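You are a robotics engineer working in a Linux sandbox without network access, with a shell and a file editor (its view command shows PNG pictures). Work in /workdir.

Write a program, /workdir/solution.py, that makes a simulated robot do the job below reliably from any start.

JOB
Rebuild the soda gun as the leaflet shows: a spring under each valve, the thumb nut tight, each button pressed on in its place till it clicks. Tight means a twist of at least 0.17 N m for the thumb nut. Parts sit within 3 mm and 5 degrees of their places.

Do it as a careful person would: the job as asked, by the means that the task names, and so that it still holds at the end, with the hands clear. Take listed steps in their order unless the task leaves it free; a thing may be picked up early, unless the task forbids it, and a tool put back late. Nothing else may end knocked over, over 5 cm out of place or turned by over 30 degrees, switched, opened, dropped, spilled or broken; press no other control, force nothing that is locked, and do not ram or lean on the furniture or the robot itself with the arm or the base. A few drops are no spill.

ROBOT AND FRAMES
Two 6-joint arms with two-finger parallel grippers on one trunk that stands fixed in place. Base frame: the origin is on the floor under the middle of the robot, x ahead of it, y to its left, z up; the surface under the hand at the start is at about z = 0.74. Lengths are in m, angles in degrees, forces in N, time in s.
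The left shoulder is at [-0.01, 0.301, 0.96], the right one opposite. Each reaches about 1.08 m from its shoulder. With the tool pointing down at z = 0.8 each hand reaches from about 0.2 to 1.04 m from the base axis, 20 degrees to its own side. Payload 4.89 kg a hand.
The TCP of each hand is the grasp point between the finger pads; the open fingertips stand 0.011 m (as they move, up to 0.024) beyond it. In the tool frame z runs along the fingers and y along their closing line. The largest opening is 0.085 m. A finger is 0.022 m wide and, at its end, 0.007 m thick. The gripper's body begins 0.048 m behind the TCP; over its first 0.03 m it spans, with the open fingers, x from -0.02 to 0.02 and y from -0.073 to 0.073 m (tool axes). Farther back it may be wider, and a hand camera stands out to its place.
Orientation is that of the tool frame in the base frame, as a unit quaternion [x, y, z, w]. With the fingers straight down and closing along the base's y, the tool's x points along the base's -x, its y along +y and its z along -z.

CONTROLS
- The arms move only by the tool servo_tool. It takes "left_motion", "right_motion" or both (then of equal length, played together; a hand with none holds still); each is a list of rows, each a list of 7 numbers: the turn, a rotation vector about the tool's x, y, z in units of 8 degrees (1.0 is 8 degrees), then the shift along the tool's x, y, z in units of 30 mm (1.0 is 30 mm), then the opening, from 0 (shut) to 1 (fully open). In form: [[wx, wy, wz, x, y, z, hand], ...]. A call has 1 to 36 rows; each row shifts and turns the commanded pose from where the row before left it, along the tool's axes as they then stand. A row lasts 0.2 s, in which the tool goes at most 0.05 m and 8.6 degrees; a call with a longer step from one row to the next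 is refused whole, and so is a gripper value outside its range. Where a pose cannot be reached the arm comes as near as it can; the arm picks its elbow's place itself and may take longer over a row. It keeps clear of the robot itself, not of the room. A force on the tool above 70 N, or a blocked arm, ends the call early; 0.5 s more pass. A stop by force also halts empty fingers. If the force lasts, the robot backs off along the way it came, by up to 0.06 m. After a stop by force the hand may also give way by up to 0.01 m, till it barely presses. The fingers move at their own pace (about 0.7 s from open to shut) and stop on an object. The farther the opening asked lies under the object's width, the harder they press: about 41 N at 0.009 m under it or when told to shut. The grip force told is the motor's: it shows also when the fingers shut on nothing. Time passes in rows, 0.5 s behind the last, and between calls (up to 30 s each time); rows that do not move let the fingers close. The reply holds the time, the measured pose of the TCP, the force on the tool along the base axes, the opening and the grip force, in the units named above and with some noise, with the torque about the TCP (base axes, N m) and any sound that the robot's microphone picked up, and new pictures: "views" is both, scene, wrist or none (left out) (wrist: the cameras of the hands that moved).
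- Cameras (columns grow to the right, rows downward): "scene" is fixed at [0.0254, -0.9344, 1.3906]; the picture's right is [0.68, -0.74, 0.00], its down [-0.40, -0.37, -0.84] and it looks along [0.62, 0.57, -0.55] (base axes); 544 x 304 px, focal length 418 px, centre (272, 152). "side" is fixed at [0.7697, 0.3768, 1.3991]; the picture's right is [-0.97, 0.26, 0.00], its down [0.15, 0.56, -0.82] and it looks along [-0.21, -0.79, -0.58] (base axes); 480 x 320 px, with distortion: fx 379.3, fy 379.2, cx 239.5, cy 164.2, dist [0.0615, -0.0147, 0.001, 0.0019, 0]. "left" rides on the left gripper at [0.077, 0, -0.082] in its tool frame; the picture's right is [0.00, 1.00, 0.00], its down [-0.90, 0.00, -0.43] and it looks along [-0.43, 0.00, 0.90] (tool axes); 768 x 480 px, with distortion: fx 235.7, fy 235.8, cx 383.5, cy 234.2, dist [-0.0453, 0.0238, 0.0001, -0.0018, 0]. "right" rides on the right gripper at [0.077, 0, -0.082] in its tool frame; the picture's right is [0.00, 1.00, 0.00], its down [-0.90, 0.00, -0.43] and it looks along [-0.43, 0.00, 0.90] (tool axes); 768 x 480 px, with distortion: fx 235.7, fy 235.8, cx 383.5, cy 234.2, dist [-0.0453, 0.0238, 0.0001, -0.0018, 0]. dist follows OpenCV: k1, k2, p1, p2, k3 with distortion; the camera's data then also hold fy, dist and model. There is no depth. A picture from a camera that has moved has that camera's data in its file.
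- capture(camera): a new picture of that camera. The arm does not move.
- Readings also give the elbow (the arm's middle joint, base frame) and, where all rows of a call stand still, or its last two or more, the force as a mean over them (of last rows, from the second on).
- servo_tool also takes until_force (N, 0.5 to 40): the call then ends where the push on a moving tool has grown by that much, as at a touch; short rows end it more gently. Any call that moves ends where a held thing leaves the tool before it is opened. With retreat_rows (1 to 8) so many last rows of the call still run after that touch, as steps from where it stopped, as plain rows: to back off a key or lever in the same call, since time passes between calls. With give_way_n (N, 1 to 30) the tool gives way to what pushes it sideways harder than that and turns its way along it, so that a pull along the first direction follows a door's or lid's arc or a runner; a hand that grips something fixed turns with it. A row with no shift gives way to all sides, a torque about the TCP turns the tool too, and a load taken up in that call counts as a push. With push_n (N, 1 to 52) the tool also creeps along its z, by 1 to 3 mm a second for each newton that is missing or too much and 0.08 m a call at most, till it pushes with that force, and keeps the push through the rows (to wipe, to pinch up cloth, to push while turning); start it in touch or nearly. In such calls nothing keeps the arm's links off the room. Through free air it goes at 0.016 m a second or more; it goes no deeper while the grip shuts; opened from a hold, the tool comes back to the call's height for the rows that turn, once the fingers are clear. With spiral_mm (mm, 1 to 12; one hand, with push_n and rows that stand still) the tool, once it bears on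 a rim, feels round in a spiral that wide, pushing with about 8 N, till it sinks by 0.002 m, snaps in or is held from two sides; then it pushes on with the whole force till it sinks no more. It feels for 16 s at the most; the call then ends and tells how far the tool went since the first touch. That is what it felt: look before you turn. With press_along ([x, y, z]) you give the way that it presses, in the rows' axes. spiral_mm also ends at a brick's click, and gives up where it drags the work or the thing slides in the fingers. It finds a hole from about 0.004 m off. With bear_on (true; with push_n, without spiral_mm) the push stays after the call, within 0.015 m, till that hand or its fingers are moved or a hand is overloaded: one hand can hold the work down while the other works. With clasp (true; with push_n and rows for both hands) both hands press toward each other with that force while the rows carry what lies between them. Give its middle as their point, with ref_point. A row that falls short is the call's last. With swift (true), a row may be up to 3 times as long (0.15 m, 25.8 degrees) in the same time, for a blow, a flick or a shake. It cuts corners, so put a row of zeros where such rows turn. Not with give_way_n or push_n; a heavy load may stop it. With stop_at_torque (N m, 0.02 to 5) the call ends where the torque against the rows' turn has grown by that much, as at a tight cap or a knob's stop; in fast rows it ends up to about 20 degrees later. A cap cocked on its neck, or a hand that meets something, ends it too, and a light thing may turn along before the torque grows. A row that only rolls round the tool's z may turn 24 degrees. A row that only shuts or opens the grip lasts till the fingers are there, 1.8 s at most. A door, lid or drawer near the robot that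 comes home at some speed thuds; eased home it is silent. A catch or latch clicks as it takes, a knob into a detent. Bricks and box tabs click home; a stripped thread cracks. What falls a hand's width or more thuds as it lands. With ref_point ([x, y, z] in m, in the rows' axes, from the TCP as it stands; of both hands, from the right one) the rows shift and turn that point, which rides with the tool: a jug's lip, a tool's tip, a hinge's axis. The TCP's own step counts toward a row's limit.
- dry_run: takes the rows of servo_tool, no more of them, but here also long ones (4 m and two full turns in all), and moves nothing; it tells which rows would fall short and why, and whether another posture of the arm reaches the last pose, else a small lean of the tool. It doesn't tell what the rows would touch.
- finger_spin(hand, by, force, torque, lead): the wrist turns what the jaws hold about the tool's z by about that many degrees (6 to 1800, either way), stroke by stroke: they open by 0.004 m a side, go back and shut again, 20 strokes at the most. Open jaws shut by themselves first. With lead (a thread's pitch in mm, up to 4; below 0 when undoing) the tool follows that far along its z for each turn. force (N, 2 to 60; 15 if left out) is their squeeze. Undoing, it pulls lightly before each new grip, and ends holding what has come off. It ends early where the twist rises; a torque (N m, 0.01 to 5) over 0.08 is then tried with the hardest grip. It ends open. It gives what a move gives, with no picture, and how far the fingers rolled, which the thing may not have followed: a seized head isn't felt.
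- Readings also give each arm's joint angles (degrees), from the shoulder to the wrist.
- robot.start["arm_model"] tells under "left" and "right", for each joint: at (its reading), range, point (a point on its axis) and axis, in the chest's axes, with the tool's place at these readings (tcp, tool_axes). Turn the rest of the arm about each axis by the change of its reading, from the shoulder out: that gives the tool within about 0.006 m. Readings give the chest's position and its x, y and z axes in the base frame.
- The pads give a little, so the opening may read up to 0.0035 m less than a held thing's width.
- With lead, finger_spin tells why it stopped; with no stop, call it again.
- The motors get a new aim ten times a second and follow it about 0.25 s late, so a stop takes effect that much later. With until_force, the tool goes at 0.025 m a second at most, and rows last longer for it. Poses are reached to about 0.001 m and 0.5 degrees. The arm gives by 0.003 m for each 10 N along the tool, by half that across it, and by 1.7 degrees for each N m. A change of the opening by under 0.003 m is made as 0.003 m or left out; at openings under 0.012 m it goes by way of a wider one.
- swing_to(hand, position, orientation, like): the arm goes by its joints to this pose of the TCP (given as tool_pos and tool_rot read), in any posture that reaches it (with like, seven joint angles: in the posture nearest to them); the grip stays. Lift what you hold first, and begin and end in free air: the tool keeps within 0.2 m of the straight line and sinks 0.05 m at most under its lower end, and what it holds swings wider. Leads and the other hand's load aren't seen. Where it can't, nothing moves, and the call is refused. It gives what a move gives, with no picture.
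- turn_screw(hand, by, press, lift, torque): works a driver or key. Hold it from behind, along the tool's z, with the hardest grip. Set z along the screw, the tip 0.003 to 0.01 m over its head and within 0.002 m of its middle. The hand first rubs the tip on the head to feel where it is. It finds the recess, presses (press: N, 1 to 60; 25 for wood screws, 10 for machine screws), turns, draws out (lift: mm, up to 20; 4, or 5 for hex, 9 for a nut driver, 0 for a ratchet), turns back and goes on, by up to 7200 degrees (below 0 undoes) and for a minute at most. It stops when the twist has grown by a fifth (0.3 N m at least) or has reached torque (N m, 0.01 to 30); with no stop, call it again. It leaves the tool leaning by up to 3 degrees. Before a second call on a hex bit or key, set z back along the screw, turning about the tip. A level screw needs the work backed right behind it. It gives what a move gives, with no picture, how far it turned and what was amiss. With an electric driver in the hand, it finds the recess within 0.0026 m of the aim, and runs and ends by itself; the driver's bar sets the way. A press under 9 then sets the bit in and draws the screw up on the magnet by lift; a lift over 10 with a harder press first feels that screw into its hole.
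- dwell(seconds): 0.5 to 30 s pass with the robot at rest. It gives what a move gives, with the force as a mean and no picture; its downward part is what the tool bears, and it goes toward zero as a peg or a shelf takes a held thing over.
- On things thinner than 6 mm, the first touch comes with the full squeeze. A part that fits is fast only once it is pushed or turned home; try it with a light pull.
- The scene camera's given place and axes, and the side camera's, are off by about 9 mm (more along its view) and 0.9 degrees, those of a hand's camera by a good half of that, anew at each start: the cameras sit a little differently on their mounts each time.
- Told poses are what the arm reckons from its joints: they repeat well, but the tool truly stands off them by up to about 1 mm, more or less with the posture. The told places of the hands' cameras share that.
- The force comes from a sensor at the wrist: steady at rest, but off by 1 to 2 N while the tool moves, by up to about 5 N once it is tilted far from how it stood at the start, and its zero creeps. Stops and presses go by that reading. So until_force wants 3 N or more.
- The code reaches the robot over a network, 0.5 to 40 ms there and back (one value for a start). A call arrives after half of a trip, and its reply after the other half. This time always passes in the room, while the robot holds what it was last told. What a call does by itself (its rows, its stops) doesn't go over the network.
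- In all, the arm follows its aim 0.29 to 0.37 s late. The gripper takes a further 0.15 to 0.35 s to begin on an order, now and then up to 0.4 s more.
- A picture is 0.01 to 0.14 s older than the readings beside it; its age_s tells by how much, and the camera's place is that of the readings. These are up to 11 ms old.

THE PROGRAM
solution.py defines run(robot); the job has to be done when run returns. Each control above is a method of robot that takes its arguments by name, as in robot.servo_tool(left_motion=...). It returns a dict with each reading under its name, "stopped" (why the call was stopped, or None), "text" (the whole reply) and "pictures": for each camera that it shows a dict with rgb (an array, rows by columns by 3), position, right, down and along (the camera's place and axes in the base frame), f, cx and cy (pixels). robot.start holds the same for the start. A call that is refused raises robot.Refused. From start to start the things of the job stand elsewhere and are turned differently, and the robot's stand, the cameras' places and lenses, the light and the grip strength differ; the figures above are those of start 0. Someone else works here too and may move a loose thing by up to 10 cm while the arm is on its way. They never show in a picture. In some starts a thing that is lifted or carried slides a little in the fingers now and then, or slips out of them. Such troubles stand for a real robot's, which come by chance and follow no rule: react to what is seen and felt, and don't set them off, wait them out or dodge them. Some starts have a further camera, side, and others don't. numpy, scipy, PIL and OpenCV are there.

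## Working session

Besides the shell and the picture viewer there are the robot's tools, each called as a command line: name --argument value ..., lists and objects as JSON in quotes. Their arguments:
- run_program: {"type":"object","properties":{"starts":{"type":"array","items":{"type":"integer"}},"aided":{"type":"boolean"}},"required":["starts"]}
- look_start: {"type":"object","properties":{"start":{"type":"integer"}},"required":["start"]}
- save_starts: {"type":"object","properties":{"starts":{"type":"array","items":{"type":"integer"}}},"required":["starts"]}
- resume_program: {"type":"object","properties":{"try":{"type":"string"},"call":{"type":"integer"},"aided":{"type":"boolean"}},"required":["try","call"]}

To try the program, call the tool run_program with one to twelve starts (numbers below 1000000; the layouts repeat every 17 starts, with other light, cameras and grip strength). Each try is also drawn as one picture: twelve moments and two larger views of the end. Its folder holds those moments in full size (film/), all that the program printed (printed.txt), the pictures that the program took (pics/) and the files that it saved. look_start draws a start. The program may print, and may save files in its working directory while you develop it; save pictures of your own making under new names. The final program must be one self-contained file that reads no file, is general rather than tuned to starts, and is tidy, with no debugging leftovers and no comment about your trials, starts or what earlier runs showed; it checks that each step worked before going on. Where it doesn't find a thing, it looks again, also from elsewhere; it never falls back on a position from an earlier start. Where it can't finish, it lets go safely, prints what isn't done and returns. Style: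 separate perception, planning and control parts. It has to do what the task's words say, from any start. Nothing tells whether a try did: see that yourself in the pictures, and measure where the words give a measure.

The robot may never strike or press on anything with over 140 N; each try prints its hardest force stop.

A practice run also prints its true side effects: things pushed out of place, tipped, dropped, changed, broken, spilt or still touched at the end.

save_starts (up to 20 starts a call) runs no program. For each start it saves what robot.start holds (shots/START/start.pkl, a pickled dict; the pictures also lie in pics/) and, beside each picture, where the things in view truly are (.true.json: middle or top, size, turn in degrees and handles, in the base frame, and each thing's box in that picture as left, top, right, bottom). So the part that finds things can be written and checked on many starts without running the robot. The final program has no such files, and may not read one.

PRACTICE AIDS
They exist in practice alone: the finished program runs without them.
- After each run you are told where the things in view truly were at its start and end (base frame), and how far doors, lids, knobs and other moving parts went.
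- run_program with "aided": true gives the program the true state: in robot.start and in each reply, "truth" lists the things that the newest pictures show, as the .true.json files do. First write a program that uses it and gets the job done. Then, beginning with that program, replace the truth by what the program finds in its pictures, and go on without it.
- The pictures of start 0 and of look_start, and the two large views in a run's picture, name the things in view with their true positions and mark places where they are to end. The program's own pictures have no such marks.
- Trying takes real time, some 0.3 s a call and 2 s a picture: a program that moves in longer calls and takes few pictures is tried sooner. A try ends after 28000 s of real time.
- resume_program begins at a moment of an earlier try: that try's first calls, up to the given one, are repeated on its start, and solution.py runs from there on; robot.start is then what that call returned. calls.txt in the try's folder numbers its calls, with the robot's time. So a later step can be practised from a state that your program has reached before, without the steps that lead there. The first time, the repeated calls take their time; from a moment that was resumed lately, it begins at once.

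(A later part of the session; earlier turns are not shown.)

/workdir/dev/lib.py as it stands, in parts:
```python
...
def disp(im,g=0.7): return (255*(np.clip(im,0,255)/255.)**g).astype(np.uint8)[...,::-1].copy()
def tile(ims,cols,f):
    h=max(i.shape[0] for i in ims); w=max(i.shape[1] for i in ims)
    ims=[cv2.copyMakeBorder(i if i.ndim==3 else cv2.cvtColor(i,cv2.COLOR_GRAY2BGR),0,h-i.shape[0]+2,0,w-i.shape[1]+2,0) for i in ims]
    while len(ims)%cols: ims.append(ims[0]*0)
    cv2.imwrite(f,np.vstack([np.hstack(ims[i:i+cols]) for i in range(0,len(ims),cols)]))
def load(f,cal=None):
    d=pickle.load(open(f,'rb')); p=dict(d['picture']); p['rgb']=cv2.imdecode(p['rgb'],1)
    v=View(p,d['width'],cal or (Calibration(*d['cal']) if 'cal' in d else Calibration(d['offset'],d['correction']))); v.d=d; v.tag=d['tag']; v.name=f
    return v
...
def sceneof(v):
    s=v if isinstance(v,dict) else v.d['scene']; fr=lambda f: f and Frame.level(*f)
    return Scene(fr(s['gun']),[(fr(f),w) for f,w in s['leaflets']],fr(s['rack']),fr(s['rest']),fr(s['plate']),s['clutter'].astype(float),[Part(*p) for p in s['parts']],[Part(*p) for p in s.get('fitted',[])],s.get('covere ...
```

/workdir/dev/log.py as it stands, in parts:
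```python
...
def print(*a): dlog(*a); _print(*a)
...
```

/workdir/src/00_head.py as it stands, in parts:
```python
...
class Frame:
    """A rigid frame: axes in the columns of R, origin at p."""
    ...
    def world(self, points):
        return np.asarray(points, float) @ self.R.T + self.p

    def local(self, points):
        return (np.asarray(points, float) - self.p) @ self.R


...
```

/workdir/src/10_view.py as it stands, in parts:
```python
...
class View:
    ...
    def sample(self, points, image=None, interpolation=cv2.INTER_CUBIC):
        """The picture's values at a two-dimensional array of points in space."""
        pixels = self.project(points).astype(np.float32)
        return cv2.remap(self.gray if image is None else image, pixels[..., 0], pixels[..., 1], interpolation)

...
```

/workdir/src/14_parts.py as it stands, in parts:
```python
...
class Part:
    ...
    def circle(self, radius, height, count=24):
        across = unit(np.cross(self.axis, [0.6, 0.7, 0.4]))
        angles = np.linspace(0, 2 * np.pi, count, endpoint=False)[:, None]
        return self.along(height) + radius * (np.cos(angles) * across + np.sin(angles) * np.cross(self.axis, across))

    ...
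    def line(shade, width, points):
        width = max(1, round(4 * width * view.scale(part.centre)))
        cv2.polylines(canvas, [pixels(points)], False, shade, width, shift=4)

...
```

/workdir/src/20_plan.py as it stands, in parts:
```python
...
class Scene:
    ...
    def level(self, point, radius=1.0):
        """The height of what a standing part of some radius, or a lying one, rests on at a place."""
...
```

View /tmp/a.png

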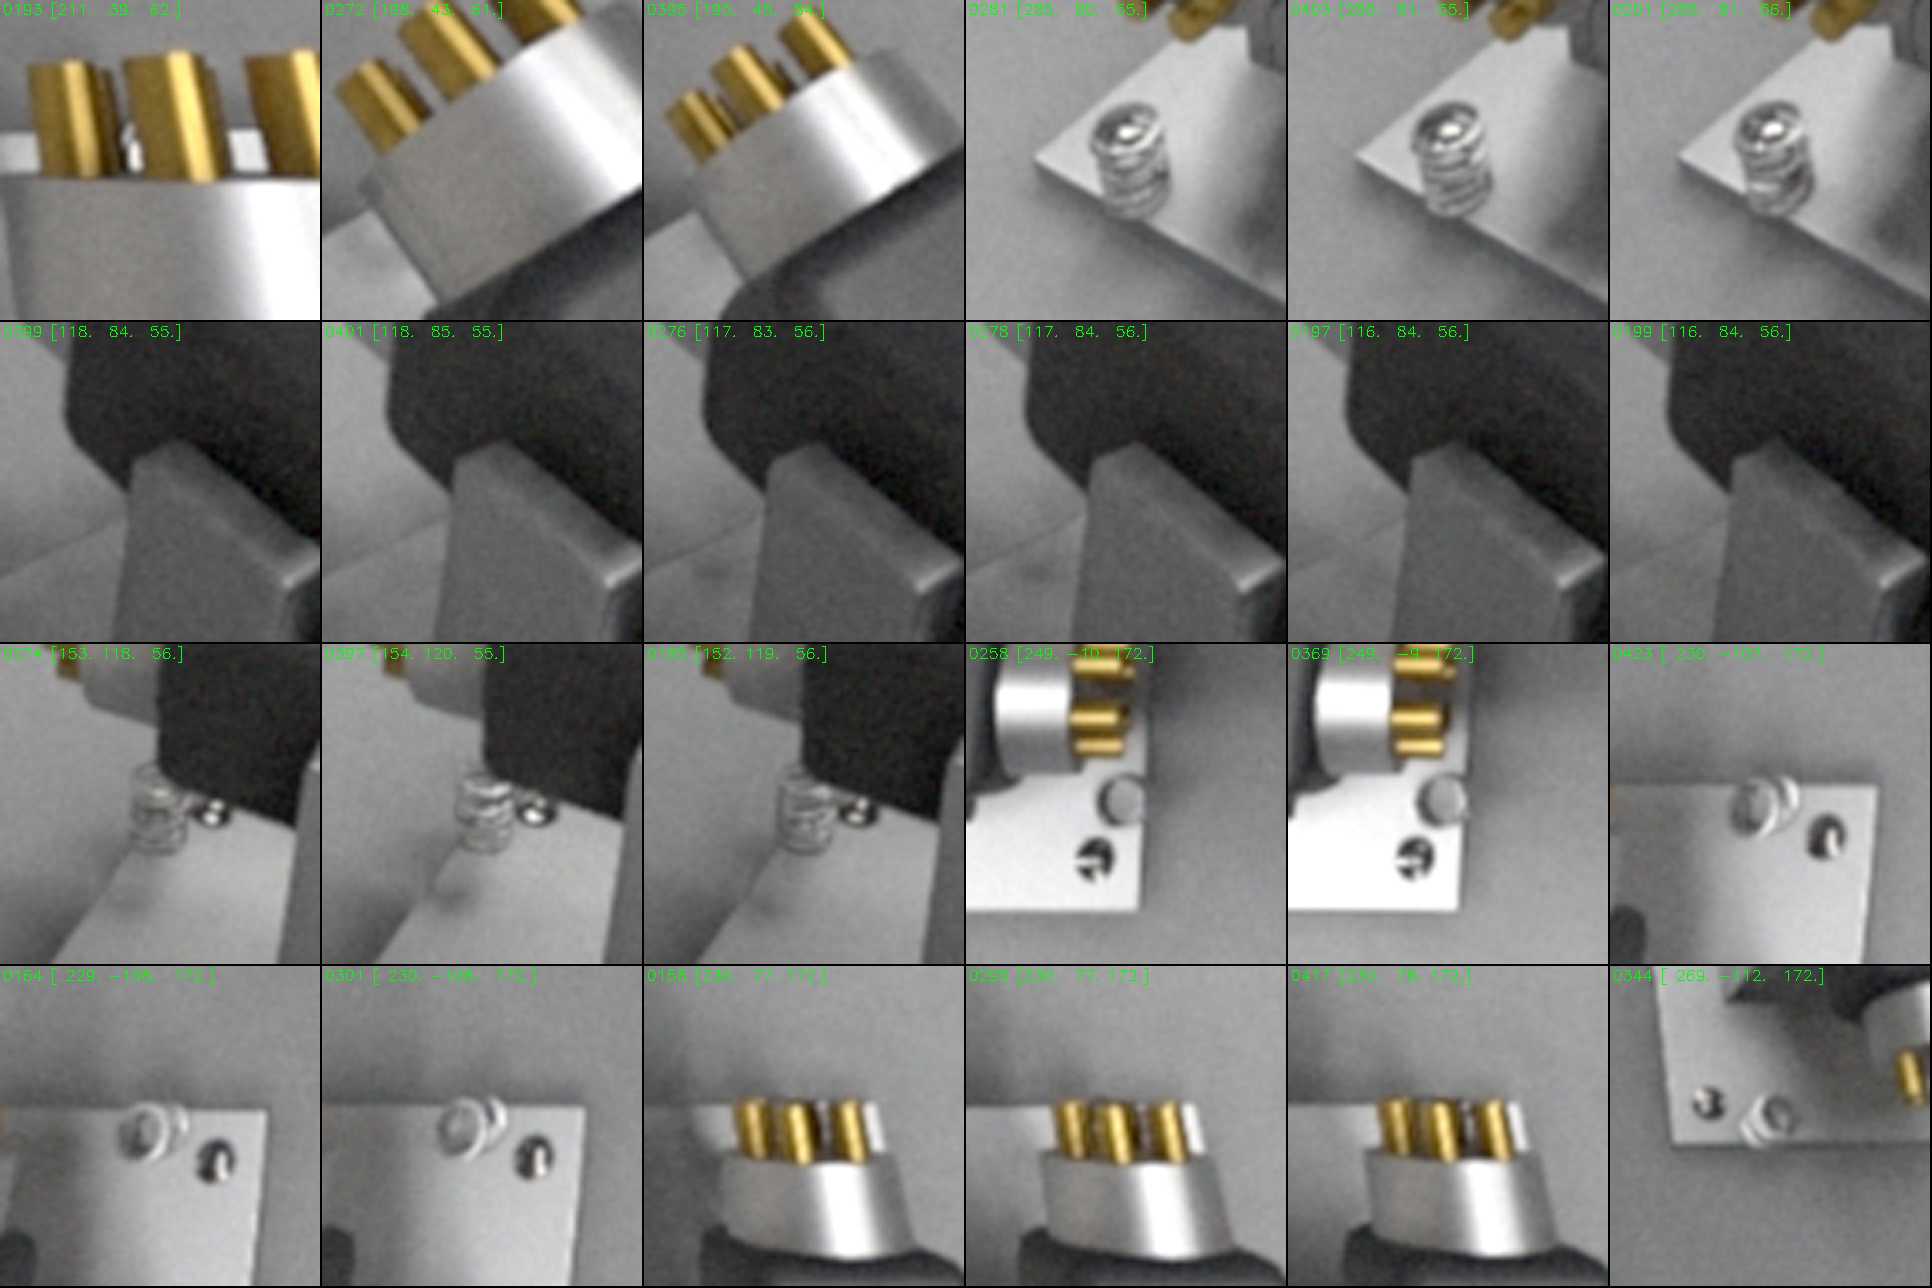

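```bash
cd /workdir; sed -n 65,102p src/10_view.py; grep -n "def gun_solids" -A8 src/*.py; grep -n "def fuse" -A22 src/*.py; cat > dev/y5.py <<'E'
exec(open('/workdir/dev/lib.py').read())
c=[]
for run in sorted(glob.glob('/workdir/runs/031*')):
    for f in sorted(glob.glob(run+'/v0*.pkl')):
        d=pickle.load(open(f,'rb'))
        if not d['scene'] or not d['tag'].startswith('inspect'): continue
        g=Frame.level(*d['scene']['gun']); cam=g.local(d['picture']['position']); al=np.array(d['picture']['along'])@g.R
        t=np.array([0.08,0,-0.05])-cam; dist=np.linalg.norm(t)
        if t@al/dist>0.7 and dist<0.35 and abs(cam[1])>0.1: c.append((cam[2]/abs(cam[1]),f,cam))
c.sort(key=lambda e:e[0])
for e in c[:25]: print(e)
pickle.dump(c,open('/tmp/side.pkl','wb'))
E
python3 dev/y5.py
```

```text
    def sample(self, points, image=None, interpolation=cv2.INTER_CUBIC):
        """The picture's values at a two-dimensional array of points in space."""
        pixels = self.project(points).astype(np.float32)
        return cv2.remap(self.gray if image is None else image, pixels[..., 0], pixels[..., 1], interpolation)

    def outline(self, corners):
        """The convex hull of some points, as a polygon in the picture."""
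        return cv2.convexHull(np.round(self.project(corners)).astype(np.int32))

    def visible(self, grid, solids=()):
        """Which points of a level grid are in the picture and behind neither the hand nor a convex solid."""
        mask = np.ones(self.gray.shape, np.uint8)
        for points in hand_silhouette(self.opening):
            cv2.fillConvexPoly(mask, self.outline(self.tool.world(points)), 0)
        mask[[0, -1], :] = mask[:, [0, -1]] = 0
        seen = self.sample(grid, cv2.erode(mask, np.ones((7, 7), np.uint8)), cv2.INTER_NEAREST)
        for corners in solids:
            corners = np.minimum(corners, [np.inf, np.inf, self.camera.p[2] - 0.02])
            paint(seen, grid, self.at_height(corners, grid[0, 0, 2]), 0)
        return seen > 0


def box_corners(low, high):
    return np.array([[x, y, z] for x in (low[0], high[0]) for y in (low[1], high[1]) for z in (low[2], high[2])])


def hand_silhouette(opening):
    """Convex pieces of the gripper that the hand camera sees, in the tool's frame."""
    inner, tip = opening / 2, fingertip(opening)
    pieces = [box_corners((-0.02, -0.045, -0.075), (0.022, 0.045, -0.046))]
    for side in (1, -1):
        pad = box_corners((-0.011, inner, tip - 0.040), (0.011, inner + 0.014, tip))
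        link = np.vstack([box_corners((-0.015, inner - 0.002, tip - 0.052), (0.015, inner + 0.034, tip - 0.038)),
                          box_corners((-0.019, 0.006, -0.072), (0.020, 0.078, -0.066))])
        pieces += [pad * [1, side, 1], link * [1, side, 1]]
    return pieces


src/12_scene.py:11:def gun_solids(gun, margin=0.003):
src/12_scene.py-12-    return [gun.world(box_corners(np.array(low) - margin, np.array(high) + margin)) for low, high in GUN_BOXES]
src/12_scene.py-13-
src/12_scene.py-14-
src/12_scene.py-15-def tones(rgb, floor=8):
src/12_scene.py-16-    """Log brightness, warmth (red over blue) and greenness of white-balanced colours."""
src/12_scene.py-17-    red, green, blue = np.moveaxis(np.log(rgb.clip(0) + floor), -1, 0)
src/12_scene.py-18-    return np.log(rgb.clip(0).mean(axis=-1) + floor), red - blue, 2 * green - red - blue
src/12_scene.py-19-
src/12_scene.py:33:def fuse(views, grid, solids, measure):
src/12_scene.py-34-    """The mean of each view's map of a level grid, in which near views count most; and where it is known."""
src/12_scene.py-35-    total, weights = np.zeros((2, *grid.shape[:2]))
src/12_scene.py-36-    for view in views:
src/12_scene.py-37-        weight = view.visible(grid, solids) / np.linalg.norm(grid - view.camera.p, axis=-1) ** 6
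src/12_scene.py-38-        total += weight * measure(view)
src/12_scene.py-39-        weights += weight
src/12_scene.py-40-    return total / np.maximum(weights, 1e-9), weights > 0
src/12_scene.py-41-
src/12_scene.py-42-
src/12_scene.py-43-def find_leaflets(views, gun):
src/12_scene.py-44-    """The cream cards that stand on the table: for each a frame amid its lower edge, and its width."""
src/12_scene.py-45-    grid = level_grid([gun.p[0] + 0.2, gun.p[1] + 0.2, TABLE_Z + 0.003], 0.7, 0.003)
src/12_scene.py-46-    rgb, seen = mosaic(views, grid, gun_solids(gun))
src/12_scene.py-47-    light, warmth, _ = tones(cv2.GaussianBlur(rgb, (0, 0), 1))
src/12_scene.py-48-    card = seen & (warmth > 0.06) & (warmth < 0.3) & (light > np.log(100))
src/12_scene.py-49-    card = ndi.binary_opening(ndi.binary_closing(card, iterations=1), np.ones((3, 3)))
src/12_scene.py-50-    labels, count = ndi.label(card)
src/12_scene.py-51-    leaflets = []
src/12_scene.py-52-    for label in 1 + np.flatnonzero(np.bincount(labels.ravel())[1:] > 1500):
src/12_scene.py-53-        points = grid[labels == label]
src/12_scene.py-54-        fronts = []
src/12_scene.py-55-        for yaw in np.arange(-40, 40.1, 0.5):
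(np.float64(0.08134786321024534), '/workdir/runs/031_start5104/v0493.pkl', array([ 0.0705, -0.3172,  0.0258]))
(np.float64(0.11075298433559731), '/workdir/runs/031_start5100/v0481.pkl', array([ 0.2173, -0.2257,  0.025 ]))
(np.float64(0.11668918863415433), '/workdir/runs/031_start5100/v0462.pkl', array([ 0.2563, -0.2177,  0.0254]))
(np.float64(0.14396339030112526), '/workdir/runs/031_start5100/v0443.pkl', array([ 0.2649, -0.1702,  0.0245]))
(np.float64(0.16185814686824912), '/workdir/runs/031_start5104/v0196.pkl', array([0.2613, 0.147 , 0.0238]))
(np.float64(0.17817567596390993), '/workdir/runs/031_start5100/v0483.pkl', array([ 0.3043, -0.1386,  0.0247]))
(np.float64(0.24152050079478535), '/workdir/runs/031_start5100/v0257.pkl', array([-0.1394,  0.1292,  0.0312]))
(np.float64(0.24162882577998346), '/workdir/runs/031_start5104/v0190.pkl', array([0.1558, 0.1639, 0.0396]))
(np.float64(0.2524199067165076), '/workdir/runs/031_start5107/v0139.pkl', array([0.2136, 0.1054, 0.0266]))
(np.float64(0.25278135668612883), '/workdir/runs/031_start5109/v0235.pkl', array([ 0.4027, -0.1013,  0.0256]))
(np.float64(0.28380645095061363), '/workdir/runs/031_start5115/v0078.pkl', array([0.0801, 0.1508, 0.0428]))
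(np.float64(0.33200732955044404), '/workdir/runs/031_start5110/v0183.pkl', array([-0.136 ,  0.1298,  0.0431]))
(np.float64(0.3377389515919449), '/workdir/runs/031_start5102/v0249.pkl', array([-0.0579, -0.1445,  0.0488]))
(np.float64(0.3446010236542002), '/workdir/runs/031_start5102/v0391.pkl', array([-0.0561, -0.1422,  0.049 ]))
(np.float64(0.4451948633280359), '/workdir/runs/031_start5114/v0172.pkl', array([-0.1306,  0.1424,  0.0634]))
(np.float64(0.5118768247737474), '/workdir/runs/031_start5107/v0133.pkl', array([0.1017, 0.1475, 0.0755]))
(np.float64(0.5345164462225426), '/workdir/runs/031_start5114/v0160.pkl', array([-0.1657,  0.1195,  0.0639]))
(np.float64(0.5354989548069619), '/workdir/runs/031_start5102/v0184.pkl', array([-0.1143,  0.1365,  0.0731]))
(np.float64(0.56546422274602), '/workdir/runs/031_start5104/v0094.pkl', array([0.0494, 0.1013, 0.0573]))
(np.float64(0.5923408018404471), '/workdir/runs/031_start5100/v0125.pkl', array([-0.1869, -0.1069,  0.0633]))
(np.float64(0.6039347972278984), '/workdir/runs/031_start5104/v0246.pkl', array([-0.0621,  0.1055,  0.0637]))
(np.float64(0.6209515045758246), '/workdir/runs/031_start5106/v0097.pkl', array([ 0.0178, -0.1048,  0.0651]))
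(np.float64(0.6621923662073959), '/workdir/runs/031_start5112/v0163.pkl', array([0.0002, 0.1451, 0.0961]))
```

```bash
cd /workdir; cat > dev/y6.py <<'E'
exec(open('/workdir/dev/lib.py').read())
ims=[]
for f in ['5104/v0493','5104/v0190','5107/v0139','5115/v0078','5100/v0443','5104/v0094']:
    v=load('/workdir/runs/031_start%s.pkl'%f); g=sceneof(v).gun
    X,Z=np.meshgrid(np.arange(-0.07,0.23,0.0003),np.arange(0.02,-0.11,-0.0003))
    im=disp(v.sample(g.world(np.dstack([X,0*X,Z])),v.rgb),0.55)
    for x in np.arange(-0.06,0.23,0.02):
        c=int((x+0.07)/0.0003); cv2.line(im,(c,0),(c,8),(0,255,0)); cv2.putText(im,'%d'%round(x*1000),(c-10,22),0,0.4,(0,255,0))
        for z in np.arange(0,-0.1,-0.01): cv2.circle(im,(c,int((0.02-z)/0.0003)),1,(0,0,255),-1)
    cv2.putText(im,str((g.local(v.camera.p)*1000).round()),(5,425),0,0.5,(0,255,255))
    ims.append(im)
tile(ims,2,'/tmp/a.png')
E
python3 dev/y6.py
```

```text
(no output)
```

View /tmp/a.png

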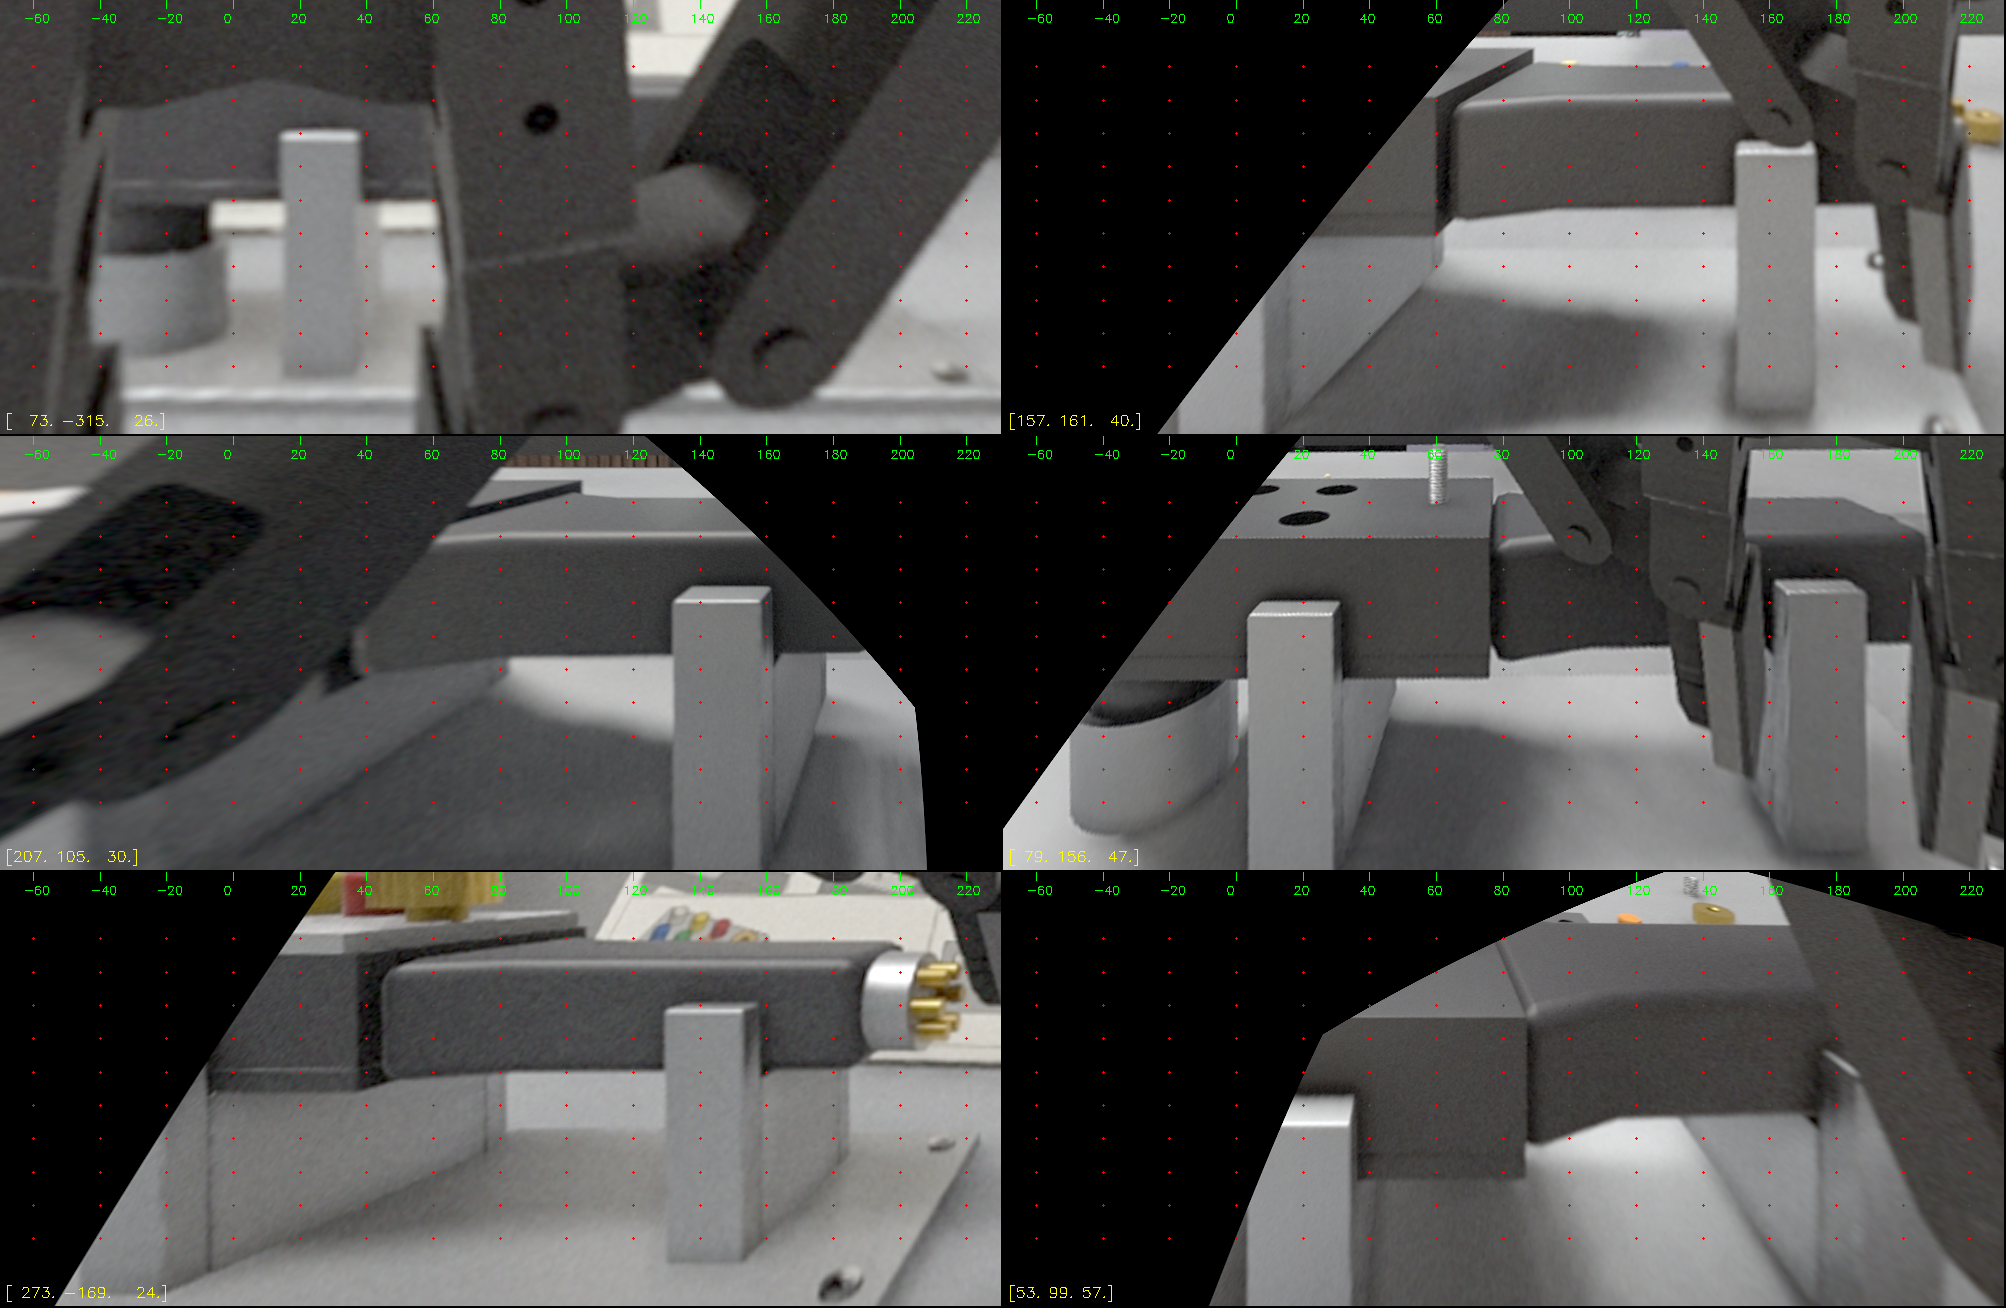

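```bash
cd /workdir && ls && ls src dev runs && wc -l src/*.py
```

```text
__pycache__
dev
pics
runs
shots
solution.py
src
start0
dev:
base.py
cam0.py
e1.py
e10.py
e2.py
e3.py
e4.py
e5.py
e6.py
e7.py
e8.py
e9.py
ed.py
ends.py
lib.py
log.py
m1.py
mk.sh
mont.py
recal.py
restore.py
s2.sh
sum.sh
t1.py
t10.py
t11.py
t12.py
t13.py
t14.py
t15.py
t16.py
t17.py
t2.py
t3.py
t4.py
t5.py
t6.py
t7.py
t8.py
t9.py
u1.py
u10.py
u11.py
u12.py
u13.py
u2.py
u3.py
u4.py
u5.py
u6.py
u7.py
u8.py
u9.py
w1.py
w2.py
w3.py
w4.py
w5.py
w6.py
w7.py
w8.py
x1.py
x2.py
x3.py
x4.py
x5.py
x6.py
y1.py
y2.py
y3.py
y4.py
y5.py
y6.py

runs:
002_start0
003_start0
005_start0
006_start0
006_start4
007_start3
008_start3
009_start3
010_start3
011_start3
012_start3
013_start1020
013_start1021
013_start1022
013_start1023
013_start1024
013_start1025
014_start1026
014_start1027
014_start1028
014_start1029
014_start1030
014_start1031
014_start1032
014_start1033
014_start1034
014_start1035
014_start1036
015_start3
016_start0
016_start1
016_start4
016_start5
017_start8
018_start4
019_start6
020_start23
021_start2
022_start3407
022_start3408
023_start3402
023_start3404
023_start3405
023_start3409
024_start3410
024_start3411
024_start3412
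024_start3413
025_start3409
025_start3411
025_start3414
025_start3415
026_start3400
026_start3406
026_start3409
026_start3416
027_start3409
028_start5101
028_start5102
028_start5103
028_start5105
028_start5108
028_start5113
029_start5105
030_start5102
031_start5100
031_start5102
031_start5104
031_start5106
031_start5107
031_start5109
031_start5110
031_start5111
031_start5112
031_start5114
031_start5115
031_start5116

src:
00_head.py
10_view.py
12_scene.py
14_parts.py
20_plan.py
30_arm.py
40_job.py
  151 src/00_head.py
  217 src/10_view.py
  164 src/12_scene.py
  274 src/14_parts.py
  475 src/20_plan.py
  133 src/30_arm.py
  520 src/40_job.py
 1934 total
```

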